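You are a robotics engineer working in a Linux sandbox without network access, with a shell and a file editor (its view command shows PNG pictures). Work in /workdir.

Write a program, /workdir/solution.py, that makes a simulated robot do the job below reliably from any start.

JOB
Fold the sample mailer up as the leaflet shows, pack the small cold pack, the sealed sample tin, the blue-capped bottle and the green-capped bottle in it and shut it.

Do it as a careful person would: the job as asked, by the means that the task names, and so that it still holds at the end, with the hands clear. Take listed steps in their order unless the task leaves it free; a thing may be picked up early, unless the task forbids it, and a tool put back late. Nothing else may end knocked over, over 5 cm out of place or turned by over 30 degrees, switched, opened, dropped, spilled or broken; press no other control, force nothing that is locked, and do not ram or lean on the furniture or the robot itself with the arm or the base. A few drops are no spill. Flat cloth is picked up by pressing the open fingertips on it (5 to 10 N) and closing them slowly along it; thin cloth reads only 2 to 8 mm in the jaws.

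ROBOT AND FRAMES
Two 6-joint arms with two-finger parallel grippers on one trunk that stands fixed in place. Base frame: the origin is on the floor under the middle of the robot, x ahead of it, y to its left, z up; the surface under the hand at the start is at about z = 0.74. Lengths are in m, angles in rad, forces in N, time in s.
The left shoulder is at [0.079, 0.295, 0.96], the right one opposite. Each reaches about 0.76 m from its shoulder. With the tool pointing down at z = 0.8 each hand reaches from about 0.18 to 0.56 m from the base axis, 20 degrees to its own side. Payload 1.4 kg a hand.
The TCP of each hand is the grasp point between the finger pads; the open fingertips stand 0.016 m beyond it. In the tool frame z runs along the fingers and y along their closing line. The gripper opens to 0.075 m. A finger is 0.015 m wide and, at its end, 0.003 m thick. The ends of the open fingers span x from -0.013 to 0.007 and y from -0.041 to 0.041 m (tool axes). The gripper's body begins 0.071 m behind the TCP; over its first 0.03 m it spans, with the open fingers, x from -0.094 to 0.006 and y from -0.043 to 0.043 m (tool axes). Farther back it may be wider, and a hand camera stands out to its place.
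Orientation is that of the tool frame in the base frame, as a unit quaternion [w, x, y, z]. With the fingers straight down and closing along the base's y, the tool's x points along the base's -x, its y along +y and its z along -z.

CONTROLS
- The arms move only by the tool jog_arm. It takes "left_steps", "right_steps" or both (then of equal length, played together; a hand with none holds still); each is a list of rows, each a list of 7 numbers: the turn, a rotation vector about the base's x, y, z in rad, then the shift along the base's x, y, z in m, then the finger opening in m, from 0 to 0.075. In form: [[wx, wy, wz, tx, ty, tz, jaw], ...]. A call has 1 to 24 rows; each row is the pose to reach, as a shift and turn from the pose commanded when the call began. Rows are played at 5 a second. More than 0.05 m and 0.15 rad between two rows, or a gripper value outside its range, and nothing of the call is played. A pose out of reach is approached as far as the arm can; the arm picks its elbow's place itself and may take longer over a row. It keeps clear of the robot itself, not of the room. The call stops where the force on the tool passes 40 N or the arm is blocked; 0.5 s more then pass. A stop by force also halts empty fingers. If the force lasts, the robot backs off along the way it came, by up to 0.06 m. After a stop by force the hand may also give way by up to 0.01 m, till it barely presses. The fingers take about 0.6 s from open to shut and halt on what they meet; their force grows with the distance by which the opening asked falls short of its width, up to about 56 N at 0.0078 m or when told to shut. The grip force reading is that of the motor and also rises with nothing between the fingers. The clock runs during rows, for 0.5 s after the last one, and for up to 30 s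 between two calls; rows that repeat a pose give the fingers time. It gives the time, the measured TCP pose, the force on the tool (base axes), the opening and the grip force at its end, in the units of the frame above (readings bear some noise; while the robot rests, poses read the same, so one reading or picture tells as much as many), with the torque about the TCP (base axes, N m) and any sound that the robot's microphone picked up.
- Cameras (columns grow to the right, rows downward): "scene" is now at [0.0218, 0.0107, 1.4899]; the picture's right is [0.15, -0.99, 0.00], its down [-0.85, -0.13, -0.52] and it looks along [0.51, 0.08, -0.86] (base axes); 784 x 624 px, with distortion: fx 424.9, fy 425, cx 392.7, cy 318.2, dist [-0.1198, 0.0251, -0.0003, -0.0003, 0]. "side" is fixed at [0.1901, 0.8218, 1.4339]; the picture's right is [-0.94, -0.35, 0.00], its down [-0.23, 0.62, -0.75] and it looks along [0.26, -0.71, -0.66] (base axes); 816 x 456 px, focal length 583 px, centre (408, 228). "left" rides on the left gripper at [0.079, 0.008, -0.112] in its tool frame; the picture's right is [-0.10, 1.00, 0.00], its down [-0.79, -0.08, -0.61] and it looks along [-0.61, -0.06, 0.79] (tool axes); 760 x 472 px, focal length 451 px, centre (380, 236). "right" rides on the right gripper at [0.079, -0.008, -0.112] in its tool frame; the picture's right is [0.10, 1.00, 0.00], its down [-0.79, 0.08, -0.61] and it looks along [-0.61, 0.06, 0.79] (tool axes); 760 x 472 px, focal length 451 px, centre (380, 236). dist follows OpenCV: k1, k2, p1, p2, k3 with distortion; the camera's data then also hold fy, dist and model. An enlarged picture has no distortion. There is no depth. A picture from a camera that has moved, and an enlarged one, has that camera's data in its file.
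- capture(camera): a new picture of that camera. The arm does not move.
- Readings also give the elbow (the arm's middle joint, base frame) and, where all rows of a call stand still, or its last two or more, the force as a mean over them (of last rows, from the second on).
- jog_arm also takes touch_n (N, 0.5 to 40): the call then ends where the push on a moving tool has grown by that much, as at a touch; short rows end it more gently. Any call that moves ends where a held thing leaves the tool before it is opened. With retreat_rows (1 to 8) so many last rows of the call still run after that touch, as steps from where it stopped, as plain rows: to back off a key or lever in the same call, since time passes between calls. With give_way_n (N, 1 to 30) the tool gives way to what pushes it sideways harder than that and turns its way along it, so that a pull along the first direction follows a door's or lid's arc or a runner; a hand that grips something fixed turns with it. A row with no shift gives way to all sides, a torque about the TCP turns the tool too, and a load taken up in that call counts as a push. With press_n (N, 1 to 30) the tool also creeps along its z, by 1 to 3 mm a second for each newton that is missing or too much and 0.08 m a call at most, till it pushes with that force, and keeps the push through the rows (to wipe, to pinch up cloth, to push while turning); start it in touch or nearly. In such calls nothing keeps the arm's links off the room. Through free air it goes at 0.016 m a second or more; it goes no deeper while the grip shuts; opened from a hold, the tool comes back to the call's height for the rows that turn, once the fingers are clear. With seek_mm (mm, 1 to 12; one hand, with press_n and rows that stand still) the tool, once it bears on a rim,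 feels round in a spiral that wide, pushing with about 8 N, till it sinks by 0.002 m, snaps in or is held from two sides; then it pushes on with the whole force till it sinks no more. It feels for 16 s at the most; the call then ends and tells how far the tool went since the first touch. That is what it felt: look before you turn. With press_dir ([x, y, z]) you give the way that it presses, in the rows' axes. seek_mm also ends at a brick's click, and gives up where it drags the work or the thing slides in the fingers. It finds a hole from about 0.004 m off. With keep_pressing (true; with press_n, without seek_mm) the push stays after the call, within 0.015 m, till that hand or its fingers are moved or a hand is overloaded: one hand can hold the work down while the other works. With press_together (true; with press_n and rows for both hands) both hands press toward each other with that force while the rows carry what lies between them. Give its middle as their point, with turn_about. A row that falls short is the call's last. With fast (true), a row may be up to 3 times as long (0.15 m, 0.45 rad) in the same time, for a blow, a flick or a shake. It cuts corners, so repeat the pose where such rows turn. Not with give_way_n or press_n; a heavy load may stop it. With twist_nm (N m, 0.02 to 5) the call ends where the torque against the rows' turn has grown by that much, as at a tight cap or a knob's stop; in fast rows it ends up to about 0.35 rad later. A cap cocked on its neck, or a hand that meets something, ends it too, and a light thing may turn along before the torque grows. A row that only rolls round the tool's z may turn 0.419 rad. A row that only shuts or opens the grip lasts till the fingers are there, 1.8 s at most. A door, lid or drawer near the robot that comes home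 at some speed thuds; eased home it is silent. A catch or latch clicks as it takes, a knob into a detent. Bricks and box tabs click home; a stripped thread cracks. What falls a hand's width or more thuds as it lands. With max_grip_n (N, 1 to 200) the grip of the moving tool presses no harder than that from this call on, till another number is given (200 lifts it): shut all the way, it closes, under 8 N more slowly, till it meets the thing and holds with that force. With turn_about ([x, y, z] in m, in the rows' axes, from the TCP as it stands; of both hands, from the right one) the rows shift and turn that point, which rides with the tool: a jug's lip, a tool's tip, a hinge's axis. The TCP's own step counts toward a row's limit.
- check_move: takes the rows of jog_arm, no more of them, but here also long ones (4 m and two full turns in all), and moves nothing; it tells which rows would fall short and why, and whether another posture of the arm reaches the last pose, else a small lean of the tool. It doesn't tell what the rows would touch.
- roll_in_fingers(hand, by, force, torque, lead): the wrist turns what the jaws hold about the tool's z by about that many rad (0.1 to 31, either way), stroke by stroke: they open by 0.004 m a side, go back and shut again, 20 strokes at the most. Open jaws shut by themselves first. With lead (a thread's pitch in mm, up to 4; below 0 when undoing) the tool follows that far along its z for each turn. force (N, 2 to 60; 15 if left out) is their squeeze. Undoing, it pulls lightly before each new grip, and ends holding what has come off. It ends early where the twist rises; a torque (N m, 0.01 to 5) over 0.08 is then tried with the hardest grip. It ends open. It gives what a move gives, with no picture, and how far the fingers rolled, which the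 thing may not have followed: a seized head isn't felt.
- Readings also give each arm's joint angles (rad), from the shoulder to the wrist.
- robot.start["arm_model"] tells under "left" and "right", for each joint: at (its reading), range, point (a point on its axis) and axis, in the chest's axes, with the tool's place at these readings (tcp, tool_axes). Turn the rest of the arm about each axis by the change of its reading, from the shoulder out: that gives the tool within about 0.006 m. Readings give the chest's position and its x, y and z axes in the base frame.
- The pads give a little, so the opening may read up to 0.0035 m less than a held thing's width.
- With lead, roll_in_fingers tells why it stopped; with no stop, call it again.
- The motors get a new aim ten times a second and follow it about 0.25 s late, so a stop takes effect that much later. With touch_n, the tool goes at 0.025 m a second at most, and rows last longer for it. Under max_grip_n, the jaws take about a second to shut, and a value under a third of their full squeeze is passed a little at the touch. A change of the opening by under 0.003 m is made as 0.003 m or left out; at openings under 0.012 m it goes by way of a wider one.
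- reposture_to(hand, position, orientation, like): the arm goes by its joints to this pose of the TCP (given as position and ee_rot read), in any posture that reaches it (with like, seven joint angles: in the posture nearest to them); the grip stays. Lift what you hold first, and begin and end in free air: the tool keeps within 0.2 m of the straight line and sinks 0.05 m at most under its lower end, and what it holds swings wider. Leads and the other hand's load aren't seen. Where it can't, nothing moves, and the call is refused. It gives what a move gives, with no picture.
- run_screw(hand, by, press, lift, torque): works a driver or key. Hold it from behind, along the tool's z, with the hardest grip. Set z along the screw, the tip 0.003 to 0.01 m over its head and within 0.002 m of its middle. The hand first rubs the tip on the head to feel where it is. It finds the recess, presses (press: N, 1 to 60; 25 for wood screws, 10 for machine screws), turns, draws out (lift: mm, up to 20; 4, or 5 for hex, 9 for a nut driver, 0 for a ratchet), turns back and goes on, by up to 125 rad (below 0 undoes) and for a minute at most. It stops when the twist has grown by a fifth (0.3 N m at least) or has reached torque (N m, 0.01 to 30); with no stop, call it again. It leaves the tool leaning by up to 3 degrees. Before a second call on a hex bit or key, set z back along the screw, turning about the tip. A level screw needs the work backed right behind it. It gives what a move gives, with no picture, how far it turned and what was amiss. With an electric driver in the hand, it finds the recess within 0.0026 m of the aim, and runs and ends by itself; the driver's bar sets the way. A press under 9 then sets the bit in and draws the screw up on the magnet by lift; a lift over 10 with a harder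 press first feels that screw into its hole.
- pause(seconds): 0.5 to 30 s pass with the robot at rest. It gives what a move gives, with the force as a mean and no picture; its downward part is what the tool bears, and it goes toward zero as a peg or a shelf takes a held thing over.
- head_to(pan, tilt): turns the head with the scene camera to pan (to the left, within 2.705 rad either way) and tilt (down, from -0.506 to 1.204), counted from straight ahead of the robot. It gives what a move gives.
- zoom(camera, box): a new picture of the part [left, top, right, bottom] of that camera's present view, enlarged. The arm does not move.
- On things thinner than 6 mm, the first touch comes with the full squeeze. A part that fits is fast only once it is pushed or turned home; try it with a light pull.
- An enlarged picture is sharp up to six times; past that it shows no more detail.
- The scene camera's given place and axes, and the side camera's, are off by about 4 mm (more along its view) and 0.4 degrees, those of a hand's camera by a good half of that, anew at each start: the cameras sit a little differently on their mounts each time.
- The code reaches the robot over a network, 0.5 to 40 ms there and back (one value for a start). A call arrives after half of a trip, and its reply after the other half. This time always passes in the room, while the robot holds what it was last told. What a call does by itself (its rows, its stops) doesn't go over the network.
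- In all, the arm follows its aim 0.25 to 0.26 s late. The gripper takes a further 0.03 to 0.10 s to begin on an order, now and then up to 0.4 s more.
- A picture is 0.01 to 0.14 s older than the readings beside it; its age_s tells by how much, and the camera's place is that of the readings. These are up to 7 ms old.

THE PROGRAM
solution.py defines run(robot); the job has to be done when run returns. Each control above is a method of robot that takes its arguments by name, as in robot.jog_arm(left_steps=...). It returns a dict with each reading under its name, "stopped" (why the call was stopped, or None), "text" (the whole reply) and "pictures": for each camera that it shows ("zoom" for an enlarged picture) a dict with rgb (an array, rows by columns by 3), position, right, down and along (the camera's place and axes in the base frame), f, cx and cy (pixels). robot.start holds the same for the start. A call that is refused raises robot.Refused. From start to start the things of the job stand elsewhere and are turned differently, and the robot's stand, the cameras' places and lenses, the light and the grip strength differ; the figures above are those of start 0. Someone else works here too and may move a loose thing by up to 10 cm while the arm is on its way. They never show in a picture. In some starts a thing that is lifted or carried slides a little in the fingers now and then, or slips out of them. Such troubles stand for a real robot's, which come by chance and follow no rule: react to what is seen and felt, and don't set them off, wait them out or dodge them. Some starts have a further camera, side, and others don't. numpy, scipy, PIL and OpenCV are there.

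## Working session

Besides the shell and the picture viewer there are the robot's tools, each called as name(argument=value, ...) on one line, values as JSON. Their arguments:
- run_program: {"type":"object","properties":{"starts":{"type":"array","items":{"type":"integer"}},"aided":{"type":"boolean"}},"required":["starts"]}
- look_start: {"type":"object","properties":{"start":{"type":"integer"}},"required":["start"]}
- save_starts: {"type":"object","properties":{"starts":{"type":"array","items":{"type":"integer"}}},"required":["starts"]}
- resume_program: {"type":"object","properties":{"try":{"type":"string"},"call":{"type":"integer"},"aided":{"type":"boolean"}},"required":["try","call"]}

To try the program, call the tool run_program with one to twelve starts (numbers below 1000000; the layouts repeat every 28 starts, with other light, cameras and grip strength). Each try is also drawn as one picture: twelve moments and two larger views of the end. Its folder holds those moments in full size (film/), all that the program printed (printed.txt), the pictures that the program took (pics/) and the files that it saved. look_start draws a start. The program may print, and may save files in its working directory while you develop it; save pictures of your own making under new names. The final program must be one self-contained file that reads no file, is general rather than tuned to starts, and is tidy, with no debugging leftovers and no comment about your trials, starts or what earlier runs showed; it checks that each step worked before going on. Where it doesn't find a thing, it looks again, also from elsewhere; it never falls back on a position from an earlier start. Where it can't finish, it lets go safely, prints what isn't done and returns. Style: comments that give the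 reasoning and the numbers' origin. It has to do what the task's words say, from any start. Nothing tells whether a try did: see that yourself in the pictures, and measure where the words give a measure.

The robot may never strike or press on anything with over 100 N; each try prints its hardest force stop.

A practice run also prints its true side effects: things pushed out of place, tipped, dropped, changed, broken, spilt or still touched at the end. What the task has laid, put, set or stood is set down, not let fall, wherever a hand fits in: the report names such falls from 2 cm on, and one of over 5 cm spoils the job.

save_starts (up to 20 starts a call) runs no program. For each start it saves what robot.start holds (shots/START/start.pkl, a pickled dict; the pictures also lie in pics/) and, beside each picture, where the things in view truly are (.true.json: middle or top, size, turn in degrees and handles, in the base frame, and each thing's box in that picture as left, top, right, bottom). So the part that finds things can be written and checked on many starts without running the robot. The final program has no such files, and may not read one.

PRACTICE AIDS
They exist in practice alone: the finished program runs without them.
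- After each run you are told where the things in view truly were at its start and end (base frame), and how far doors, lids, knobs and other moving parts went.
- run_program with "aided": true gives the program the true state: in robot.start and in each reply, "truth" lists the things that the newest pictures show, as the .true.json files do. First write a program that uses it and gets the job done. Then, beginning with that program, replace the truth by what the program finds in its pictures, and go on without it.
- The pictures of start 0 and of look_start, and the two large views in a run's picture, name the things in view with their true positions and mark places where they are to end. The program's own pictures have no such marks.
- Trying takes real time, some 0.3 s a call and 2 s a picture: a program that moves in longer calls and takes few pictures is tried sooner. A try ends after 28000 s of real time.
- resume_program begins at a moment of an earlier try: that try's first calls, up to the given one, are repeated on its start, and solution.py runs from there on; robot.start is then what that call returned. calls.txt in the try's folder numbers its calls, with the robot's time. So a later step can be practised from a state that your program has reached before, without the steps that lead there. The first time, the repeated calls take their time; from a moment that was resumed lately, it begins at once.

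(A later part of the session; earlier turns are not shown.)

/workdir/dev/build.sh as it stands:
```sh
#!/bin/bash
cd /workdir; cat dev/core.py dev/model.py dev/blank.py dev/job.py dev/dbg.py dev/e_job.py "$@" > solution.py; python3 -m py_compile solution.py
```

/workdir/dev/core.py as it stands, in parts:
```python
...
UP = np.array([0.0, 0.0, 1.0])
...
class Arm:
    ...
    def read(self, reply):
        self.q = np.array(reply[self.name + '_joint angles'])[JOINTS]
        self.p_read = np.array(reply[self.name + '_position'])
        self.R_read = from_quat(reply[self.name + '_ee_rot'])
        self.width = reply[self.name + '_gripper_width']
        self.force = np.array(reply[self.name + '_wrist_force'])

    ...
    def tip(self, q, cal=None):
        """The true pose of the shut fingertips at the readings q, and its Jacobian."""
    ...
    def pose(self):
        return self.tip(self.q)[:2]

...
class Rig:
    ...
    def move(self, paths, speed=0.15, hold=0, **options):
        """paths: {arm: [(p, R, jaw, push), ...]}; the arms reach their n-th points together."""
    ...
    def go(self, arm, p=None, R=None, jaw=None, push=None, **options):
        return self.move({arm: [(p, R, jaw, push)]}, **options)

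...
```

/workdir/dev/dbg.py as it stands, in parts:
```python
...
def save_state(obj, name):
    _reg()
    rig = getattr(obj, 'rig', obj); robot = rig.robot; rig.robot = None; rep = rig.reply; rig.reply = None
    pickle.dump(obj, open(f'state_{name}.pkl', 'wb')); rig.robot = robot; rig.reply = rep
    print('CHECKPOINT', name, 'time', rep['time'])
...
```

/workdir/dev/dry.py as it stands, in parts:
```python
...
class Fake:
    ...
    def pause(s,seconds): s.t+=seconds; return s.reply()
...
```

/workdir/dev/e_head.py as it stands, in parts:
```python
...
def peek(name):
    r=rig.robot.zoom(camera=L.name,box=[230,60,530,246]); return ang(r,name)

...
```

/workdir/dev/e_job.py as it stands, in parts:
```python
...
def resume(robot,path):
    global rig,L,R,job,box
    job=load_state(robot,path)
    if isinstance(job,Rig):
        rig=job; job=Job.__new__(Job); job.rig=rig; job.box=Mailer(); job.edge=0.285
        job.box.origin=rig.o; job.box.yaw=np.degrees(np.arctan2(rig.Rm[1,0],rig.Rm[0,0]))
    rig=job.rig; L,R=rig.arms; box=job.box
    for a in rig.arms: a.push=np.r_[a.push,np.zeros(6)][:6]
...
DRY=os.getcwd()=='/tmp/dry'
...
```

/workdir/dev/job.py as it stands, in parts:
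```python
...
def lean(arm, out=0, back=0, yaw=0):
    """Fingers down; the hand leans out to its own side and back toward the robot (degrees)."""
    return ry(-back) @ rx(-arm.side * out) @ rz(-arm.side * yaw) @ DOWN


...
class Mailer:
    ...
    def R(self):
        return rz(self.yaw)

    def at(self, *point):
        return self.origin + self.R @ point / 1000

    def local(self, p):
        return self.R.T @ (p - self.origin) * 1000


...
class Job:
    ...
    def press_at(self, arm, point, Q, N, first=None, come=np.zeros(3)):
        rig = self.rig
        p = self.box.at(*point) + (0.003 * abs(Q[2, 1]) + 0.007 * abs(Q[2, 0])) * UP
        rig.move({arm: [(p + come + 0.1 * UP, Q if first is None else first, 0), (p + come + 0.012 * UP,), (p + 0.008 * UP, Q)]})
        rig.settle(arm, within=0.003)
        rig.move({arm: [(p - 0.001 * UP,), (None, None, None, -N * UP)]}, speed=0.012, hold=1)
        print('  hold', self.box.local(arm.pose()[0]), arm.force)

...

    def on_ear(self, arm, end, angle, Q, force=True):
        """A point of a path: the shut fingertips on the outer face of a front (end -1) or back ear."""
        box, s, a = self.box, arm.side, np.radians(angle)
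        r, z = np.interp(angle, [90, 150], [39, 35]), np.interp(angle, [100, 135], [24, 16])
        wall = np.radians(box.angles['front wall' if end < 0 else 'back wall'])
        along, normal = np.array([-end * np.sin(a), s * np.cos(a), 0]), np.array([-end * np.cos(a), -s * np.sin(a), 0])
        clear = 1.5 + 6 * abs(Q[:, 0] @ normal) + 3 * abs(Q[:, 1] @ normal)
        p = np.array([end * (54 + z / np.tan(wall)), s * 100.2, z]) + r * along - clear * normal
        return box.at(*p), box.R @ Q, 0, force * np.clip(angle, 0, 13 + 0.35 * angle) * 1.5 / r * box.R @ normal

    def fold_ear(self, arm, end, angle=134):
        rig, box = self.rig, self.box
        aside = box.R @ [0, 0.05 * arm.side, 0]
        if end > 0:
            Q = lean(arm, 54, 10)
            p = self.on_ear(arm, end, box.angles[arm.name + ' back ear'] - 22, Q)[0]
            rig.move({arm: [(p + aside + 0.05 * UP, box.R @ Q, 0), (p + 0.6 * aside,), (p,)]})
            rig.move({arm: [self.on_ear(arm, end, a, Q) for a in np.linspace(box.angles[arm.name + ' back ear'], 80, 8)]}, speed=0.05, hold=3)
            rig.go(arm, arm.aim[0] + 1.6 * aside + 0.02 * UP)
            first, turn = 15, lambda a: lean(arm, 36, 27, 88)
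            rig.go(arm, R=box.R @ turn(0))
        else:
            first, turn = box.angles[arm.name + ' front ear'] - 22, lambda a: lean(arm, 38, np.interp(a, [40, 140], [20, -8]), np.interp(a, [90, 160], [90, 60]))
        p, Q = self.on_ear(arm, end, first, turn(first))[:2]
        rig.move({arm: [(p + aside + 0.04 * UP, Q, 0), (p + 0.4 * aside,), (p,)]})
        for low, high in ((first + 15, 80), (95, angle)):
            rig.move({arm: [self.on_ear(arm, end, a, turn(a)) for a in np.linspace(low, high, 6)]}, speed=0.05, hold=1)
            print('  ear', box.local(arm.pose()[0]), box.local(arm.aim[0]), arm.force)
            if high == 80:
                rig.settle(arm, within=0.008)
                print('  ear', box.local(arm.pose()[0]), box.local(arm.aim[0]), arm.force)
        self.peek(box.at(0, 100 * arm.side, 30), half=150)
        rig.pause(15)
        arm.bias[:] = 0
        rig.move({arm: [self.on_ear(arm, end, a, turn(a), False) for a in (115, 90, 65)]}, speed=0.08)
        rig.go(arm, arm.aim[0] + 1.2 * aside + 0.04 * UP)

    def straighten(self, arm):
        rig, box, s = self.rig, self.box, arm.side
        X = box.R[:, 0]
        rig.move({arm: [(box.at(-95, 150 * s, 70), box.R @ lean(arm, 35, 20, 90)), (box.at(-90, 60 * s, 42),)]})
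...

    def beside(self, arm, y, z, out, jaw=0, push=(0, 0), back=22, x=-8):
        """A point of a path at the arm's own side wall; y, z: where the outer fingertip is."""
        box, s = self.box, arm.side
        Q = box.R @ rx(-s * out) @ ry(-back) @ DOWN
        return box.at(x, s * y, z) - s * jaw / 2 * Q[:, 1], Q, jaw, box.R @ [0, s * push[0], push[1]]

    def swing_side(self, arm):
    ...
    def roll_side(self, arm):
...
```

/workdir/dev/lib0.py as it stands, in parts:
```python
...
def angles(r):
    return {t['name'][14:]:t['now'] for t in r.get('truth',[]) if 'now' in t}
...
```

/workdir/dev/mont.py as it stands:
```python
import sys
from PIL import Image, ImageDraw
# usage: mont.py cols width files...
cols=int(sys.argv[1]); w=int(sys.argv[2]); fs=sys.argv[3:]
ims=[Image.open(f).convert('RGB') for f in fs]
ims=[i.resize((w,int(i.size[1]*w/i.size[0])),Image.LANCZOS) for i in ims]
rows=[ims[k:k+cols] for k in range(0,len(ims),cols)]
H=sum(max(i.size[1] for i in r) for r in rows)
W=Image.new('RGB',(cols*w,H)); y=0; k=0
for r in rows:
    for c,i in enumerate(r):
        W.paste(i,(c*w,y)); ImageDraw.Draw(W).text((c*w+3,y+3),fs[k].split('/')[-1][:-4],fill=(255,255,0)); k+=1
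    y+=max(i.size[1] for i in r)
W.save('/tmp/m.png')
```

resume_program(try="runs/007_start0", call=66, aided=true)

```text
start 0: the program ran to its end; ended at 432 s after 151 calls; force stops 0; side effects: none; picture: runs/050_start0/film.png
truly, at the start (base frame, m): sample mailer middle [0.434, 0.024, 0.741], turned -102.0 degrees; small cold pack middle [0.553, -0.292, 0.749], turned -42.0 degrees; sample mailer inside top [0.438, 0.023, 0.743], turned -102.0 degrees; sealed sample tin middle [0.346, -0.294, 0.751], turned 144.0 degrees; blue-capped bottle middle [0.389, 0.423, 0.753], turned -12.0 degrees; green-capped bottle middle [0.626, 0.329, 0.753], turned -111.0 degrees; sample mailer right front ear middle [0.324, -0.079, 0.741], turned to -0.0 degrees (shut 90.0, open 0.0); sample mailer left front ear middle [0.377, 0.163, 0.741], turned to -0.0 degrees (shut 90.0, open 0.0); sample mailer right outer wall middle [0.405, -0.109, 0.741], turned to -0.0 degrees (shut 90.0, open 0.0); sample mailer right wall top middle [0.397, -0.144, 0.741], turned to 0.0 degrees (shut 90.0, open 0.0); sample mailer right inner wall middle [0.39, -0.179, 0.741], turned to 0.0 degrees (shut 90.0, open 0.0); sample mailer front wall middle [0.35, 0.042, 0.741], turned to 0.0 degrees (shut 90.0, open 0.0); sample mailer left wall top middle [0.47, 0.192, 0.741], turned to 0.0 degrees (shut 90.0, open 0.0); sample mailer left outer wall middle [0.463, 0.157, 0.741], turned to -0.0 degrees (shut 90.0, open 0.0); sample mailer left inner wall middle [0.478, 0.226, 0.741], turned to 0.0 degrees (shut 90.0, open 0.0); sample mailer right back ear middle [0.49, -0.115, 0.741], turned to 0.0 degrees (shut 90.0, open 0.0)
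truly, at the end (base frame, m): sample mailer middle [0.436, 0.0, 0.742], turned -90.0 degrees; small cold pack middle [0.553, -0.292, 0.749], turned -42.0 degrees; sample mailer inside top [0.44, 0.0, 0.743], turned -90.0 degrees; sealed sample tin middle [0.346, -0.294, 0.751], turned 144.0 degrees; blue-capped bottle middle [0.389, 0.423, 0.753], turned -12.0 degrees; green-capped bottle middle [0.626, 0.329, 0.753], turned -111.0 degrees; sample mailer left inner wall middle [0.436, 0.205, 0.753], turned to 21.3 degrees (shut 90.0, open 0.0); sample mailer left lid wing middle [0.519, 0.116, 0.854], turned to 0.3 degrees (shut 90.0, open 0.0); sample mailer left wall top middle [0.436, 0.172, 0.742], turned to 0.3 degrees (shut 90.0, open 0.0); sample mailer left front ear middle [0.365, 0.118, 0.772], turned to -42.3 degrees (shut 90.0, open 0.0); sample mailer left outer wall middle [0.436, 0.136, 0.741], turned to -0.0 degrees (shut 90.0, open 0.0); sample mailer left back ear middle [0.503, 0.122, 0.771], turned to -24.6 degrees (shut 90.0, open 0.0); sample mailer right inner wall middle [0.436, -0.205, 0.754], turned to 21.4 degrees (shut 90.0, open 0.0); sample mailer lid middle [0.519, 0.0, 0.854], turned to -18.7 degrees (shut 90.0, open 0.0); sample mailer front wall middle [0.381, 0.0, 0.774], turned to 88.4 degrees (shut 90.0, open 0.0); sample mailer back wall middle [0.493, 0.0, 0.774], turned to 84.0 degrees (shut 90.0, open 0.0)
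truly, parts that move: sample mailer right front ear turns from 90 (shut) to 0 (open) degrees: -0 at the start, -74.3 to 0.1 on the way, -42.4 at the end; sample mailer left front ear turns from 90 (shut) to 0 (open) degrees: -0 at the start, -74.3 to 0.1 on the way, -42.3 at the end; sample mailer right outer wall turns from 90 (shut) to 0 (open) degrees: -0 at the start, -0.1 to 0.4 on the way, 0.4 at the end; sample mailer right wall top turns from 90 (shut) to 0 (open) degrees: 0 at the start, -1.6 to 1.8 on the way, 0.1 at the end; sample mailer right inner wall turns from 90 (shut) to 0 (open) degrees: 0 at the start, 0 to 52.7 on the way, 21.4 at the end; sample mailer front wall turns from 90 (shut) to 0 (open) degrees: 0 at the start, 0 to 159.9 on the way, 88.4 at the end; sample mailer left wall top turns from 90 (shut) to 0 (open) degrees: 0 at the start, -1.5 to 3.4 on the way, 0.3 at the end; sample mailer left outer wall turns from 90 (shut) to 0 (open) degrees: -0 at the start, -0.6 to 0.1 on the way, -0 at the end
 , -0.9,  8.3]), array([-5.1049, -3.1608,  2.4197]))]
   truth  [0.36, 0.021, 0.741] y16.0 t0 LIW=22 RIW=22
drag (0.45, [[175, 115, 2], [87, -122, 2]], array([0.    , 0.0036]), np.float64(0.19680450766484248))
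  dragged [(array([4.3, 0.6, 6.5]), array([-10.4483,   2.3082,   0.4766])), (array([-3.5, -3.6,  4.3]), array([ 6.6737, 16.408 ,  3.9225]))]
   truth  [0.332, 0.003, 0.741] y50.0 t0 RIW=22
drag (1, [[250, 55, 2], [87, -55, 2]], array([0.    , 0.0049]), np.float64(0.14100000000000004))
  dragged [(array([4.5, 1.5, 6.4]), array([-9.4185, -1.1758,  0.7014])), (array([-4.4, -3.1,  3.1]), array([ 6.9232, 14.4043,  3.4596]))]
   truth  [0.363, -0.003, 0.741] y82.0 t0 RIW=22
drag (1, [[250, -55, 2], [0, -135, 2]], array([0.    , 0.0183]), np.float64(0.23399999999999999))
  dragged [(array([ 5.1, -0.7,  7.2]), array([-14.3055,   0.2849,   1.0091])), (array([-5.5, -4.9,  7.7]), array([-2.9913,  4.7472,  2.6299]))]
   truth  [0.377, -0.011, 0.741] y92.0 t0 RIW=22
  span 0.0707  top 0.0402
  span 0.0686  top 0.0599
   truth  [0.377, -0.01, 0.742] y92.0 t0 FW=20 RIW=22
  span 0.0675  top 0.051
  span 0.0648  top 0.0535
   truth  [0.378, -0.011, 0.742] y92.0 t0 FW=20 TF=25
CHECKPOINT spans time 290.9
  hold [-30.5954 -28.2589  -0.4789] [-0.1 -0.1 22.9]
   truth  [0.378, -0.011, 0.741] y92.0 t0 BW=45 FW=20 lid=1 TF=26
  wall 134 55 0 [-1.8  5.7  6.7]
  wall 142 55 0 [-3.1  9.2 12. ]
  wall 145 54 4.6 [-2.8  8.5 14.8]
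  wall 147 54 8.1 [ 0.5  8.3 16.6]
  wall 150 54 11.0 [-1.7  8.5 18.4]
  wall 151 54 12 [-1.1  7.8 18.9]
   truth  [0.378, -0.011, 0.741] y92.0 t0 BW=147 FW=20 LBE=-28 lid=-31 RBE=-28 RLW=-6 TF=15
   truth  [0.378, -0.012, 0.741] y92.0 t0 BW=88 FW=20 LBE=-25 lid=-19 RBE=-25 RLW=-1 TF=19
CHECKPOINT back time 355.9
  hold [20.5897 -8.0363  3.9069] [-1.9  0.4 17.7]
   truth  [0.378, -0.012, 0.741] y92.0 t0 BW=88 FW=20 LBE=-25 lid=-19 RBE=-25 RLW=-1
  under [-109.5219  -27.9594    6.7365] [ 2.2 -1.2 -1.8]
  wall 137 46 0 [-2.4 -6.2  5.2]
  wall 145 44 0 [-4.8 -8.4 10.3]
  wall 146 44 2.8 [-2.2 -8.1 10.9]
  wall 148 43 5.1 [-2.4 -6.5 13.4]
  wall 150 44 7.0 [-2.6 -7.3 13.1]
  wall 152 43 8.2 [-3.2 -8.9 14.6]
   truth  [0.378, -0.011, 0.741] y92.0 t0 BW=88 FW=150 LBE=-25 LFE=-37 lid=-19 RBE=-25 RFE=-37
   truth  [0.378, -0.011, 0.741] y92.0 t0 BW=87 FW=96 LFE=-42 lid=-19 RBE=-25 RFE=-42 RLW=-1 TF=19
CHECKPOINT walls time 413.3
  pinch 0.0027
   truth  [0.436, 0.0, 0.742] y0.0 t0 BW=84 FW=88 LBE=-25 LFE=-42 lid=-19 RFE=-42 TF=19
CHECKPOINT square time 432.1
```

```bash
cd /workdir
cat > dev/x.py <<'E'
@guard
def run(robot):
    resume(robot,'/workdir/runs/050_start0/state_square.pkl')
    box.angles.update({'right back ear':-25})
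    a,b=L,R
    job.press_at(b,(0,35*b.side,3),lean(b,35,0,90),20,come=np.array([0,0.03*b.side,0]))
    job.fold_ear(a,1); job.fold_ear(a,-1)
    rig.go(L,box.at(0,250,80),lean(L,45,5))
    job.peek(box.at(0,100,40),half=150,update=True)
    save_state(job,'ears')
    job.swing_side(L)
    save_state(job,'swung')
    job.roll_side(L)
    save_state(job,'rolled')
E
dev/build.sh dev/x.py && python3 dev/dry.py | grep "miss [lr]\|Error\|dry\|DRY\|FAIL"; tail -2 runs/050_start0/calls.txt | cut -c1-200
```

```text
dry time 110 calls 40
216 429.8 s zoom
217 432.1 s jog_arm
```

resume_program(try="runs/050_start0", call=151, aided=true)

```text
start 0: the program ran to its end; ended at 269 s after 6 calls; force stops 1, the hardest at 40 N; side effects: ml box is still touched; picture: runs/051_start0/film.png
truly, at the start (base frame, m): sample mailer middle [0.434, 0.024, 0.741], turned -102.0 degrees; small cold pack middle [0.553, -0.292, 0.749], turned -42.0 degrees; sample mailer inside top [0.438, 0.023, 0.743], turned -102.0 degrees; sealed sample tin middle [0.346, -0.294, 0.751], turned 144.0 degrees; blue-capped bottle middle [0.389, 0.423, 0.753], turned -12.0 degrees; green-capped bottle middle [0.626, 0.329, 0.753], turned -111.0 degrees; sample mailer right front ear middle [0.324, -0.079, 0.741], turned to -0.0 degrees (shut 90.0, open 0.0); sample mailer left front ear middle [0.377, 0.163, 0.741], turned to -0.0 degrees (shut 90.0, open 0.0); sample mailer right outer wall middle [0.405, -0.109, 0.741], turned to -0.0 degrees (shut 90.0, open 0.0); sample mailer right wall top middle [0.397, -0.144, 0.741], turned to 0.0 degrees (shut 90.0, open 0.0); sample mailer right inner wall middle [0.39, -0.179, 0.741], turned to 0.0 degrees (shut 90.0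, open 0.0); sample mailer front wall middle [0.35, 0.042, 0.741], turned to 0.0 degrees (shut 90.0, open 0.0); sample mailer left wall top middle [0.47, 0.192, 0.741], turned to 0.0 degrees (shut 90.0, open 0.0); sample mailer left outer wall middle [0.463, 0.157, 0.741], turned to -0.0 degrees (shut 90.0, open 0.0); sample mailer left inner wall middle [0.478, 0.226, 0.741], turned to 0.0 degrees (shut 90.0, open 0.0); sample mailer right back ear middle [0.49, -0.115, 0.741], turned to 0.0 degrees (shut 90.0, open 0.0)
truly, at the end (base frame, m): sample mailer middle [0.386, -0.007, 0.742], turned 4.0 degrees; small cold pack middle [0.553, -0.292, 0.749], turned -42.0 degrees; sample mailer inside top [0.386, -0.003, 0.743], turned 4.0 degrees; sealed sample tin middle [0.346, -0.294, 0.751], turned 144.0 degrees; blue-capped bottle middle [0.389, 0.423, 0.753], turned -12.0 degrees; green-capped bottle middle [0.626, 0.329, 0.753], turned -111.0 degrees; sample mailer tuck flap middle [0.369, 0.246, 0.742], turned to -0.3 degrees (shut 90.0, open 0.0); sample mailer right outer wall middle [0.522, 0.003, 0.742], turned to 0.6 degrees (shut 90.0, open 0.0); sample mailer right wall top middle [0.557, 0.005, 0.742], turned to 0.1 degrees (shut 90.0, open 0.0); sample mailer right front ear middle [0.515, -0.081, 0.752], turned to 0.1 degrees (shut 90.0, open 0.0); sample mailer right back ear middle [0.504, 0.087, 0.742], turned to 0.9 degrees (shut 90.0, open 0.0); sample mailer right inner wall middle [0.59, 0.007, 0.754], turned to 21.2 degrees (shut 90.0, open 0.0); sample mailer lid middle [0.374, 0.164, 0.742], turned to -0.3 degrees (shut 90.0, open 0.0); sample mailer front wall middle [0.392, -0.091, 0.753], turned to 20.2 degrees (shut 90.0, open 0.0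); sample mailer back wall middle [0.38, 0.08, 0.742], turned to 0.3 degrees (shut 90.0, open 0.0); sample mailer right lid wing middle [0.49, 0.172, 0.742], turned to 0.6 degrees (shut 90.0, open 0.0)
truly, parts that move: sample mailer right front ear turns from 90 (shut) to 0 (open) degrees: -0 at the start, -0 to 0.1 on the way, 0.1 at the end; sample mailer left front ear turns from 90 (shut) to 0 (open) degrees: -0 at the start, -0 to 0.1 on the way, 0.1 at the end; sample mailer right outer wall turns from 90 (shut) to 0 (open) degrees: -0 at the start, -0.1 to 0.6 on the way, 0.6 at the end; sample mailer right wall top turns from 90 (shut) to 0 (open) degrees: 0 at the start, -1.6 to 1.8 on the way, 0.1 at the end; sample mailer right inner wall turns from 90 (shut) to 0 (open) degrees: 0 at the start, 0 to 52.7 on the way, 21.2 at the end; sample mailer front wall turns from 90 (shut) to 0 (open) degrees: 0 at the start, 0 to 49.3 on the way, 20.2 at the end; sample mailer left wall top turns from 90 (shut) to 0 (open) degrees: 0 at the start, -1.5 to 3.4 on the way, 0.6 at the end; sample mailer left outer wall turns from 90 (shut) to 0 (open) degrees: -0 at the start, -0.1 to 0.1 on the way, -0 at the end
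  hold [42.2273  2.4183 -1.4142] [-1.7 -1.1 24.8]
  reply: stopped in row 3 (left hand): the force on the tool passed its limit at 40 N (the readings are from after the stop); the commanded pose is now the measured one
  stopped: [(array([0.06, 0.7 , 1.8 , 0.67, 1.57, 0.15]), array([1.8, 0. , 0.1]))]
FAILED the arm was stopped
```

resume_program(try="runs/050_start0", call=217, aided=true)

```text
start 0: the program ran to its end; ended at 538 s after 46 calls; force stops 0; side effects: ml box is still touched; picture: runs/052_start0/film.png
truly, at the start (base frame, m): sample mailer middle [0.434, 0.024, 0.741], turned -102.0 degrees; small cold pack middle [0.553, -0.292, 0.749], turned -42.0 degrees; sample mailer inside top [0.438, 0.023, 0.743], turned -102.0 degrees; sealed sample tin middle [0.346, -0.294, 0.751], turned 144.0 degrees; blue-capped bottle middle [0.389, 0.423, 0.753], turned -12.0 degrees; green-capped bottle middle [0.626, 0.329, 0.753], turned -111.0 degrees; sample mailer right front ear middle [0.324, -0.079, 0.741], turned to -0.0 degrees (shut 90.0, open 0.0); sample mailer left front ear middle [0.377, 0.163, 0.741], turned to -0.0 degrees (shut 90.0, open 0.0); sample mailer right outer wall middle [0.405, -0.109, 0.741], turned to -0.0 degrees (shut 90.0, open 0.0); sample mailer right wall top middle [0.397, -0.144, 0.741], turned to 0.0 degrees (shut 90.0, open 0.0); sample mailer right inner wall middle [0.39, -0.179, 0.741], turned to 0.0 degrees (shut 90.0, open 0.0); sample mailer front wall middle [0.35, 0.042, 0.741], turned to 0.0 degrees (shut 90.0, open 0.0); sample mailer left wall top middle [0.47, 0.192, 0.741], turned to 0.0 degrees (shut 90.0, open 0.0); sample mailer left outer wall middle [0.463, 0.157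, 0.741], turned to -0.0 degrees (shut 90.0, open 0.0); sample mailer left inner wall middle [0.478, 0.226, 0.741], turned to 0.0 degrees (shut 90.0, open 0.0); sample mailer right back ear middle [0.49, -0.115, 0.741], turned to 0.0 degrees (shut 90.0, open 0.0)
truly, at the end (base frame, m): sample mailer middle [0.437, -0.002, 0.741], turned -90.0 degrees; small cold pack middle [0.553, -0.292, 0.749], turned -42.0 degrees; sample mailer inside top [0.441, -0.002, 0.743], turned -90.0 degrees; sealed sample tin middle [0.346, -0.294, 0.751], turned 144.0 degrees; blue-capped bottle middle [0.389, 0.423, 0.753], turned -12.0 degrees; green-capped bottle middle [0.626, 0.329, 0.753], turned -111.0 degrees; sample mailer front wall middle [0.379, -0.001, 0.774], turned to 83.7 degrees (shut 90.0, open 0.0); sample mailer back wall middle [0.499, -0.002, 0.773], turned to 76.1 degrees (shut 90.0, open 0.0); sample mailer left front ear middle [0.399, 0.113, 0.774], turned to 52.0 degrees (shut 90.0, open 0.0); sample mailer right outer wall middle [0.436, -0.138, 0.742], turned to 0.2 degrees (shut 90.0, open 0.0); sample mailer right back ear middle [0.507, -0.124, 0.769], turned to -24.4 degrees (shut 90.0, open 0.0); sample mailer right front ear middle [0.363, -0.119, 0.771], turned to -42.3 degrees (shut 90.0, open 0.0); sample mailer left back ear middle [0.476, 0.1, 0.777], turned to 85.5 degrees (shut 90.0, open 0.0); sample mailer right wall top middle [0.436, -0.173, 0.742], turned to 0.1 degrees (shut 90.0, open 0.0); sample mailer left outer wall middle [0.438, 0.134, 0.742], turned to 0.4 degrees (shut 90.0, open 0.0); sample mailer lid middle [0.535, -0.002, 0.849], turned to -18.9 degrees (shut 90.0, open 0.0)
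truly, parts that move: sample mailer right front ear turns from 90 (shut) to 0 (open) degrees: -0 at the start, -74.3 to 0.1 on the way, -42.3 at the end; sample mailer left front ear turns from 90 (shut) to 0 (open) degrees: -0 at the start, -74.3 to 88.8 on the way, 52 at the end; sample mailer right outer wall turns from 90 (shut) to 0 (open) degrees: -0 at the start, -0 to 0.4 on the way, 0.2 at the end; sample mailer right wall top turns from 90 (shut) to 0 (open) degrees: 0 at the start, 0 to 0.2 on the way, 0.1 at the end; sample mailer right inner wall turns from 90 (shut) to 0 (open) degrees: 0 at the start, 0 to 21.4 on the way, 21.4 at the end; sample mailer front wall turns from 90 (shut) to 0 (open) degrees: 0 at the start, 0 to 159.9 on the way, 83.7 at the end; sample mailer left wall top turns from 90 (shut) to 0 (open) degrees: 0 at the start, -2.2 to 0.3 on the way, -1.6 at the end; sample mailer left outer wall turns from 90 (shut) to 0 (open) degrees: -0 at the start, -0.6 to 0.4 on the way, 0.4 at the end
  hold [ -4.2833 -38.3754   1.1437] [ 0.9 -0.3 22.2]
  ear [ 18.9995 110.6548  24.5804] [ 19.3436 113.9398  24.    ] [ 2.4  0.7 -1.7]
  ear [ 18.9995 110.6548  24.5804] [ 19.3436 113.9398  24.    ] [ 2.4  0.7 -1.7]
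  ear [34.1436 72.826  24.6209] [25.7173 79.3339 16.2286] [-2.7  1.5  0.9]
   truth  [0.436, 0.0, 0.741] y0.0 t0 BW=76 FW=88 LBE=142 LFE=-42 RBE=-25 RFE=-42
  ear [-28.1742 117.5216  18.5562] [-17.4043 113.4453  24.    ] [-4.4  4.1  1. ]
  ear [-23.769  114.9075  21.6582] [-17.4043 113.4453  24.    ] [-2.6  2.5 -1.9]
  ear [-42.4121 109.4684  26.5073] [-24.6354  79.1573  16.2286] [-4.7 13.2  9.4]
   truth  [0.437, -0.001, 0.741] y0.0 t0 BW=76 FW=93 LBE=86 LFE=79 LIW=21 RBE=-24 RFE=-42
   truth  [0.437, -0.002, 0.741] y0.0 t0 BW=76 FW=86 LIW=21 lid=-19 RBE=-24 RFE=-42 RLW=-1
CHECKPOINT ears time 506.8
  under [-10.696  226.5974   6.433 ] [ 3.4  2.  -2.7]
   truth  [0.437, -0.002, 0.741] y0.0 t0 BW=76 FW=81 LBE=86 LFE=52 RBE=-24 RFE=-42
   truth  [0.437, -0.001, 0.741] y0.0 t0 BW=76 FW=81 LBE=86 LFE=52 LIW=15 LWT=-2 RBE=-24 RFE=-42
CHECKPOINT swung time 524.5
  roll [-2.7663 96.3132 70.7508] [-8.     95.4119 73.6646] 0.0751 [ 4.3  2.1 -4.6]
   truth  [0.437, -0.001, 0.741] y0.0 t0 BW=76 FW=81 LBE=86 LFE=71 LWT=-2 RBE=-24 RFE=-42
  roll [-2.4532 83.4657 53.2752] [-8.     88.1595 51.1923] 0.0456 [ 2.   1.2 -1.8]
   truth  [0.437, -0.002, 0.741] y0.0 t0 BW=76 FW=81 LBE=86 LFE=76 LWT=-2 RBE=-24 RFE=-42
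  roll [-0.643  83.5885 47.0971] [-8.     88.9199 44.3048] 0.0386 [0.1 1.4 2.4]
   truth  [0.437, -0.002, 0.741] y0.0 t0 BW=76 FW=81 LBE=86 LFE=79 LWT=-2 RBE=-24 RFE=-42
  roll [ 0.2889 83.9828 41.1452] [-8.     90.7507 38.8652] 0.0327 [-0.5  1.7  1.6]
   truth  [0.437, -0.002, 0.741] y0.0 t0 BW=76 FW=81 LBE=86 LFE=82 LWT=-2 RBE=-24 RFE=-42
  roll [ 3.524  87.9516 36.2157] [-8. 99. 32.] 0.0135 [0.1 1.8 2.4]
   truth  [0.437, -0.002, 0.741] y0.0 t0 BW=76 FW=84 LBE=86 LFE=88 LWT=-2 RBE=-24 RFE=-42
  squeezed 0.0
   truth  [0.437, -0.002, 0.741] y0.0 t0 BW=76 FW=84 LBE=86 LFE=52 LIW=17 LWT=-2 RBE=-24 RFE=-42
   truth  [0.437, -0.002, 0.741] y0.0 t0 BW=76 FW=84 LBE=86 LFE=52 lid=-19 RBE=-24 RFE=-42
CHECKPOINT rolled time 537.7
```

```bash
cd /workdir; ls runs/052_start0/pics | grep png; tail -47 runs/052_start0/calls.txt | tr '\n' ';'; python3 dev/mont.py 2 780 $(ls runs/052_start0/pics/*zoom.png | head -6)
```

```text
271_zoom.png
281_zoom.png
287_zoom.png
292_zoom.png
295_zoom.png
297_zoom.png
300_zoom.png
302_zoom.png
304_zoom.png
306_zoom.png
308_zoom.png
310_zoom.png
217 432.1 s jog_arm;218 436.7 s jog_arm;219 439.7 s jog_arm;220 442.1 s jog_arm;221 446.3 s jog_arm;222 447.4 s jog_arm;223 451.4 s jog_arm;224 452.9 s jog_arm;225 454.8 s jog_arm;226 457.0 s jog_arm;227 457.0 s zoom;228 472.5 s pause;229 474.1 s jog_arm;230 475.2 s jog_arm;231 477.1 s jog_arm;232 480.3 s jog_arm;233 481.2 s jog_arm;234 482.1 s jog_arm;235 484.3 s jog_arm;236 484.3 s zoom;237 499.8 s pause;238 501.9 s jog_arm;239 503.0 s jog_arm;240 506.8 s jog_arm;241 506.8 s zoom;242 508.1 s jog_arm;243 509.2 s jog_arm;244 510.8 s jog_arm;245 515.8 s jog_arm;246 515.8 s zoom;247 521.3 s pause;248 524.5 s jog_arm;249 524.5 s zoom;250 527.6 s jog_arm;251 527.6 s zoom;252 529.8 s jog_arm;253 529.8 s zoom;254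 531.2 s jog_arm;255 531.2 s zoom;256 532.4 s jog_arm;257 532.4 s zoom;258 533.5 s jog_arm;259 533.5 s zoom;260 535.5 s jog_arm;261 535.5 s zoom;262 537.7 s jog_arm;263 537.7 s zoom;
```

View /tmp/m.png

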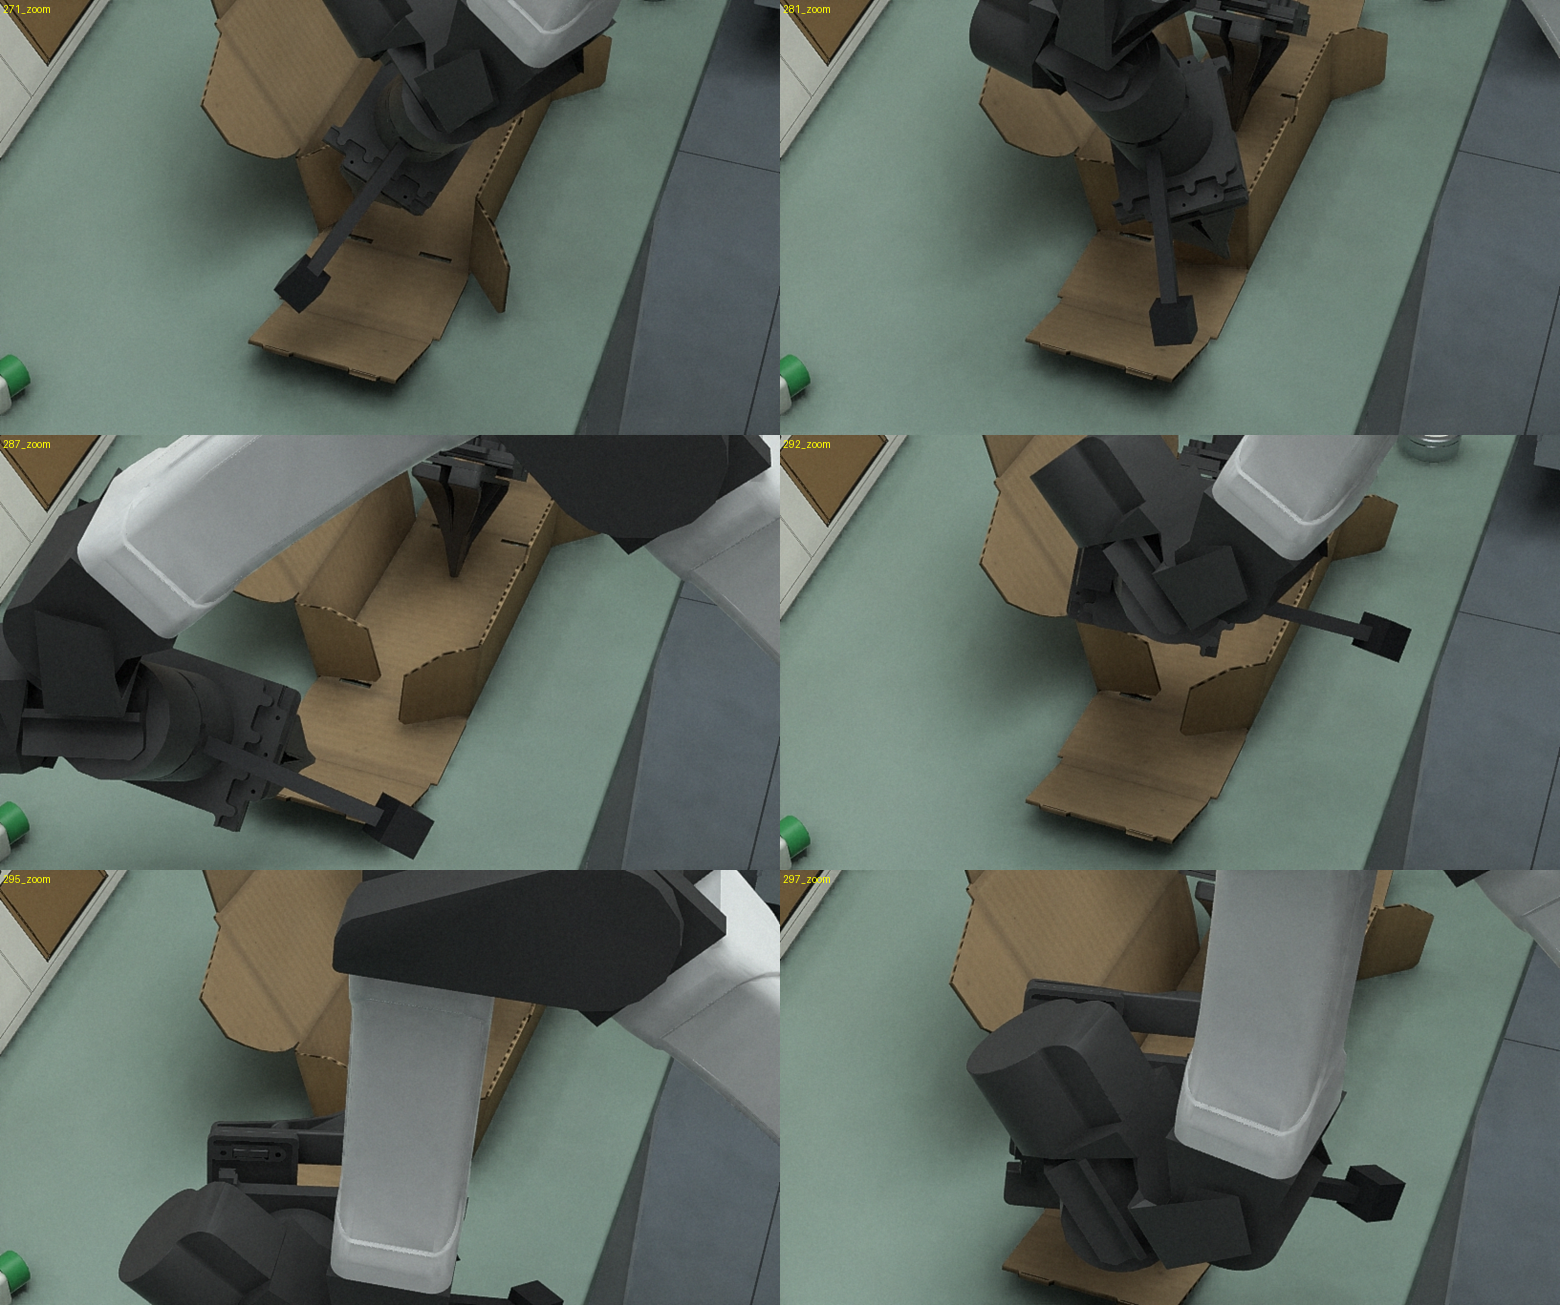

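```bash
cd /workdir
python3 - <<'E'
s=open('dev/core.py').read()
s+='''
    def track(self, arm, path, **options):
        """Follow a path point by point and lean into what holds the hand back."""
        for point in path:
            self.move({arm: [point]}, **options)
            arm.bias = np.clip(arm.bias + 0.6 * (arm.q_aim - arm.q), -0.06, 0.06)
            if getattr(self, 'watch', None): self.watch(arm)
'''
open('dev/core.py','w').write(s)
s=open('dev/job.py').read()
a=s.index("    def on_ear"); b=s.index("    def beside")
s=s[:a]+'''    def on_ear(self, arm, end, angle, Q, force=True):
        """A point of a path: the shut fingertips on the outer face of a front (end -1) or back ear."""
        box, s, a = self.box, arm.side, np.radians(angle)
        r, z = np.interp(angle, [90, 150], [41, 38]), np.interp(angle, [80, 120], [22, 17])
        wall = np.radians(box.angles['front wall' if end < 0 else 'back wall'])
        along, normal = np.array([-end * np.sin(a), s * np.cos(a), 0]), np.array([-end * np.cos(a), -s * np.sin(a), 0])
        clear = 1.5 + 6 * abs(Q[:, 0] @ normal) + 3 * abs(Q[:, 1] @ normal)
        p = np.array([end * (54 + z / np.tan(wall)), s * 100.2, z]) + r * along - clear * normal
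        return box.at(*p), box.R @ Q, 0, force * np.clip(angle + 25, 0, 22 + 0.35 * angle) * 1.5 / r * box.R @ normal

    def fold_ear(self, arm, end, angle=141):
        rig, box = self.rig, self.box
        aside = box.R @ [0, 0.05 * arm.side, 0]
        if end > 0:
            Q = lean(arm, 54, 10)
            p = self.on_ear(arm, end, box.angles[arm.name + ' back ear'] - 22, Q)[0]
            rig.move({arm: [(p + aside + 0.05 * UP, box.R @ Q, 0), (p + 0.6 * aside,), (p,)]})
            rig.move({arm: [self.on_ear(arm, end, a, Q) for a in np.linspace(box.angles[arm.name + ' back ear'], 80, 8)]}, speed=0.05, hold=3)
            rig.go(arm, arm.aim[0] + 1.6 * aside + 0.02 * UP)
            first, turn = 15, lambda a: lean(arm, 36, 27, 88)
            rig.go(arm, R=box.R @ turn(0))
        else:
            first, turn = box.angles[arm.name + ' front ear'] - 22, lambda a: lean(arm, 42, np.interp(a, [40, 140], [20, -8]), np.interp(a, [90, 160], [90, 60]))
        p, Q = self.on_ear(arm, end, first, turn(first))[:2]
        rig.move({arm: [(p + aside + 0.04 * UP, Q, 0), (p + 0.4 * aside,), (p,)]})
        rig.track(arm, [self.on_ear(arm, end, a, turn(a)) for a in [*np.arange(first + 22, angle - 8, 16), angle, angle]], speed=0.06)
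        self.peek(box.at(0, 100 * arm.side, 30), half=150)
        rig.pause(15)
        arm.bias[:] = 0
        rig.move({arm: [self.on_ear(arm, end, a, turn(a), False) for a in (115, 90, 65)]}, speed=0.08)
        rig.go(arm, arm.aim[0] + 1.2 * aside + 0.04 * UP)

    def straighten(self, arm):
        rig, box, s = self.rig, self.box, arm.side
        X = box.R[:, 0]
        rig.move({arm: [(box.at(-95, 150 * s, 70), box.R @ lean(arm, 35, 20, 90)), (box.at(-90, 60 * s, 45),)]})
        rig.move({arm: [(box.at(-55, 60 * s, 45), None, None, 2 * X)]}, speed=0.05, hold=2)
        print('  nudge', box.local(arm.pose()[0]), arm.force)
        rig.move({arm: [(box.at(-90, 60 * s, 45),), (box.at(-90, 190 * s, 70),), (box.at(0, 190 * s, 120), box.R @ lean(arm, 70, 12)),
                        (box.at(135, 185 * s, 130),), (box.at(135, 100 * s, 115),)]})
        rig.move({arm: [(box.at(56, 100 * s, 125), None, None, -X)]}, speed=0.06, hold=2)
        print('  nudge', box.local(arm.pose()[0]), arm.force)
        self.peek(box.at(0, 50 * s, 30), half=170)
        rig.move({arm: [(box.at(105, 100 * s, 118),), (box.at(105, 195 * s, 130),)]}, speed=0.06)
        self.peek(box.at(0, 50 * s, 30), half=170, update=True)

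'''+s[b:]
open('dev/job.py','w').write(s)
E
cat > dev/x.py <<'E'
@guard
def run(robot):
    resume(robot,'/workdir/runs/050_start0/state_square.pkl')
    box.angles.update({'right back ear':-25})
    a,b=L,R
    job.press_at(b,(0,35*b.side,3),lean(b,35,0,90),20,come=np.array([0,0.03*b.side,0]))
    rig.watch=lambda a: print('   ',tip(a).round(0),((a.pose()[0]-a.aim[0])*1000).round(0),a.force)
    job.fold_ear(a,1); job.fold_ear(a,-1)
    rig.watch=None
    job.peek(box.at(0,100,40),half=150,update=True)
    if not DRY and box.angles['left front ear']<75: return
    job.straighten(L)
    rig.go(L,box.at(0,250,80),lean(L,45,5))
    save_state(job,'ears')
    job.swing_side(L)
    save_state(job,'swung')
    job.roll_side(L)
    save_state(job,'rolled')
E
dev/build.sh dev/x.py && python3 dev/dry.py | grep "miss [lr]\|Error\|dry\|DRY\|FAIL"
```

```text
  miss left 0.016 [0.06 1.5  0.26 1.09 0.38 0.15]
  miss left 0.029 [-0.11  1.36  0.46  1.48  0.36 -0.33]
dry time 131 calls 61
```

```bash
cd /workdir; python3 - <<'E'
s=open('dev/job.py').read()
a=s.index("        rig.move({arm: [(box.at(-90, 60 * s, 45),), (box.at(-90, 190"); b=s.index("    def beside")
s=s[:a]+'''        rig.move({arm: [(box.at(-90, 60 * s, 45),), (box.at(-90, 150 * s, 110),), (box.at(0, 150 * s, 190), box.R @ lean(arm, 45, 38)),
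                        (box.at(150, 125 * s, 190),), (box.at(150, 65 * s, 182),)]})
        rig.move({arm: [(box.at(60, 65 * s, 188),)]}, speed=0.08, hold=2)
        print('  nudge', box.local(arm.pose()[0]), arm.force)
        self.peek(box.at(0, 50 * s, 30), half=170)
        rig.move({arm: [(box.at(115, 65 * s, 186),), (box.at(115, 150 * s, 195),), (box.at(0, 200 * s, 150),)]}, speed=0.08)
        self.peek(box.at(0, 50 * s, 30), half=170, update=True)

'''+s[b:]
open('dev/job.py','w').write(s)
E
dev/build.sh dev/x.py && python3 dev/dry.py | grep "miss [lr]\|Error\|dry\|DRY\|FAIL"
```

```text
dry time 131 calls 61
```

resume_program(try="runs/050_start0", call=217, aided=true)

```text
start 0: the program ran to its end; ended at 560 s after 69 calls; force stops 0; side effects: ml box is still touched; picture: runs/053_start0/film.png
truly, at the start (base frame, m): sample mailer middle [0.434, 0.024, 0.741], turned -102.0 degrees; small cold pack middle [0.553, -0.292, 0.749], turned -42.0 degrees; sample mailer inside top [0.438, 0.023, 0.743], turned -102.0 degrees; sealed sample tin middle [0.346, -0.294, 0.751], turned 144.0 degrees; blue-capped bottle middle [0.389, 0.423, 0.753], turned -12.0 degrees; green-capped bottle middle [0.626, 0.329, 0.753], turned -111.0 degrees; sample mailer right front ear middle [0.324, -0.079, 0.741], turned to -0.0 degrees (shut 90.0, open 0.0); sample mailer left front ear middle [0.377, 0.163, 0.741], turned to -0.0 degrees (shut 90.0, open 0.0); sample mailer right outer wall middle [0.405, -0.109, 0.741], turned to -0.0 degrees (shut 90.0, open 0.0); sample mailer right wall top middle [0.397, -0.144, 0.741], turned to 0.0 degrees (shut 90.0, open 0.0); sample mailer right inner wall middle [0.39, -0.179, 0.741],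 turned to 0.0 degrees (shut 90.0, open 0.0); sample mailer front wall middle [0.35, 0.042, 0.741], turned to 0.0 degrees (shut 90.0, open 0.0); sample mailer left wall top middle [0.47, 0.192, 0.741], turned to 0.0 degrees (shut 90.0, open 0.0); sample mailer left outer wall middle [0.463, 0.157, 0.741], turned to -0.0 degrees (shut 90.0, open 0.0); sample mailer left inner wall middle [0.478, 0.226, 0.741], turned to 0.0 degrees (shut 90.0, open 0.0); sample mailer right back ear middle [0.49, -0.115, 0.741], turned to 0.0 degrees (shut 90.0, open 0.0)
truly, at the end (base frame, m): sample mailer middle [0.429, -0.001, 0.741], turned -85.0 degrees; small cold pack middle [0.553, -0.292, 0.749], turned -42.0 degrees; sample mailer inside top [0.433, 0.0, 0.743], turned -85.0 degrees; sealed sample tin middle [0.346, -0.294, 0.751], turned 144.0 degrees; blue-capped bottle middle [0.389, 0.423, 0.753], turned -12.0 degrees; green-capped bottle middle [0.626, 0.329, 0.753], turned -111.0 degrees; sample mailer left inner wall middle [0.419, 0.117, 0.816], turned to 71.4 degrees (shut 90.0, open 0.0); sample mailer front wall middle [0.376, -0.005, 0.774], turned to 91.2 degrees (shut 90.0, open 0.0); sample mailer back wall middle [0.485, 0.004, 0.774], turned to 85.2 degrees (shut 90.0, open 0.0); sample mailer left wall top middle [0.416, 0.143, 0.796], turned to 25.4 degrees (shut 90.0, open 0.0); sample mailer left front ear middle [0.391, 0.097, 0.772], turned to 87.5 degrees (shut 90.0, open 0.0); sample mailer right outer wall middle [0.441, -0.136, 0.742], turned to 0.2 degrees (shut 90.0, open 0.0); sample mailer right back ear middle [0.506, -0.116, 0.772], turned to -24.4 degrees (shut 90.0, open 0.0); sample mailer right front ear middle [0.37, -0.124, 0.773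], turned to -42.2 degrees (shut 90.0, open 0.0); sample mailer left outer wall middle [0.418, 0.123, 0.767], turned to 51.6 degrees (shut 90.0, open 0.0); sample mailer left back ear middle [0.453, 0.104, 0.774], turned to 84.9 degrees (shut 90.0, open 0.0)
truly, parts that move: sample mailer right front ear turns from 90 (shut) to 0 (open) degrees: -0 at the start, -42.4 to -0 on the way, -42.2 at the end; sample mailer left front ear turns from 90 (shut) to 0 (open) degrees: -0 at the start, -42.3 to 143.6 on the way, 87.5 at the end; sample mailer right outer wall turns from 90 (shut) to 0 (open) degrees: -0 at the start, -0 to 0.4 on the way, 0.2 at the end; sample mailer right wall top turns from 90 (shut) to 0 (open) degrees: 0 at the start, 0 to 0.1 on the way, 0.1 at the end; sample mailer right inner wall turns from 90 (shut) to 0 (open) degrees: 0 at the start, 0 to 21.4 on the way, 21.4 at the end; sample mailer front wall turns from 90 (shut) to 0 (open) degrees: 0 at the start, 0 to 93.6 on the way, 91.2 at the end; sample mailer left wall top turns from 90 (shut) to 0 (open) degrees: 0 at the start, 0 to 55.7 on the way, 25.4 at the end; sample mailer left outer wall turns from 90 (shut) to 0 (open) degrees: -0 at the start, -0 to 90.5 on the way, 51.6 at the end
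9.  24.] [ 2. -1.  2.] [-3.8  0.   1.1]
    [-36. 135.  22.] [-2. -1.  0.] [-2.3  0.8  1.8]
    [-30. 130.  20.] [-5.  1. -2.] [-5.5  2.4  0.9]
    [-18. 119.  24.] [ 1. -2.  2.] [-3.2  1.6  0.6]
    [-13. 108.  22.] [ 1. -1.  1.] [-2.4  2.1  0.9]
    [-15.  97.  20.] [-1. -1.  0.] [-1.8  1.8 -0.8]
    [-20.  85.  18.] [-4. -3.  0.] [-4.8  0.9  0.9]
    [-33.  73.  17.] [-7. -0. -0.] [-2.6  1.7  0.3]
    [-33.  72.  17.] [-7. -1.  0.] [-2.1  1.2  0.5]
   truth  [0.436, 0.0, 0.741] y0.0 t0 BW=76 FW=88 LBE=85 LFE=143 LIW=21 RBE=-24 RFE=-42
   truth  [0.436, 0.0, 0.741] y0.0 t0 BW=76 FW=88 LBE=85 LFE=86 LIW=21 RBE=-24 RFE=-42
  nudge [-55.452   57.6517  46.4366] [-3.6 -1.2  1.4]
  reply: the right forearm leant on something, up to 7 N
  nudge [ 89.7415  82.2628 193.6253] [ 8.1  3.2 -0.5]
   truth  [0.429, 0.0, 0.741] y5.0 t0 BW=86 FW=92 lid=-15 RBE=-24 RFE=-42 RLW=-1 TF=27
  reply: the right forearm leant on something, up to 6 N
   truth  [0.429, 0.0, 0.741] y5.0 t0 BW=86 FW=92 LIW=21 lid=-16 RBE=-24 RFE=-42 RLW=-1
CHECKPOINT ears time 528.8
  under [-10.5642 227.2384   7.4606] [ 2.1  1.7 -0.7]
   truth  [0.429, 0.0, 0.741] y5.0 t0 BW=86 FW=91 LBE=90 LFE=90 LIW=54 LOW=90 LWT=14 RBE=-24
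   truth  [0.429, 0.0, 0.741] y5.0 t0 BW=86 FW=91 LBE=85 LFE=87 LIW=29 LOW=50 LWT=1 RBE=-24 RFE=-42
CHECKPOINT swung time 546.6
  roll [-11.8302  93.3143  72.5238] [-8.     95.4119 73.6646] 0.0751 [ 0.3  1.7 -2.8]
   truth  [0.429, 0.0, 0.741] y5.0 t0 BW=85 FW=91 LBE=90 LFE=90 LIW=30 LOW=90 LWT=2 RBE=-24
  roll [-9.2981 84.7573 55.9245] [-8.     88.1595 51.1923] 0.0462 [0.  3.  0.5]
   truth  [0.429, -0.001, 0.741] y5.0 t0 BW=85 FW=91 LBE=90 LFE=90 LIW=82 LOW=90 LWT=15 RBE=-24 RFE=-42
  roll [-8.5238 85.6332 45.3694] [-8.     88.9199 44.3048] 0.0381 [-1.2  1.7  2.2]
   truth  [0.429, -0.001, 0.741] y5.0 t0 BW=85 FW=91 LBE=90 LFE=90 LIW=113 LOW=90 LWT=12 RBE=-24 RFE=-42
  roll [-8.772  87.1377 38.4837] [-8.     90.7507 38.8652] 0.0324 [-0.8  2.1  3. ]
   truth  [0.429, -0.001, 0.741] y5.0 t0 BW=85 FW=91 LBE=90 LFE=90 LIW=129 LOW=90 LWT=10 RBE=-24 RFE=-42
  roll [-8.3788 94.2932 35.9216] [-8. 99. 32.] 0.0151 [-2.8  2.6  4.7]
   truth  [0.429, -0.001, 0.741] y5.0 t0 BW=85 FW=91 LBE=90 LFE=90 LIW=129 LOW=90 LWT=37 RBE=-24 RFE=-42
  squeezed 0.0081
   truth  [0.429, -0.001, 0.741] y5.0 t0 BW=85 FW=91 LBE=90 LFE=90 LIW=123 LOW=90 LWT=56 RBE=-24 RFE=-42
   truth  [0.429, -0.001, 0.741] y5.0 t0 BW=85 FW=91 LBE=85 LFE=88 LIW=71 LOW=52 LWT=25 RBE=-24 RFE=-42
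CHECKPOINT rolled time 559.8
```

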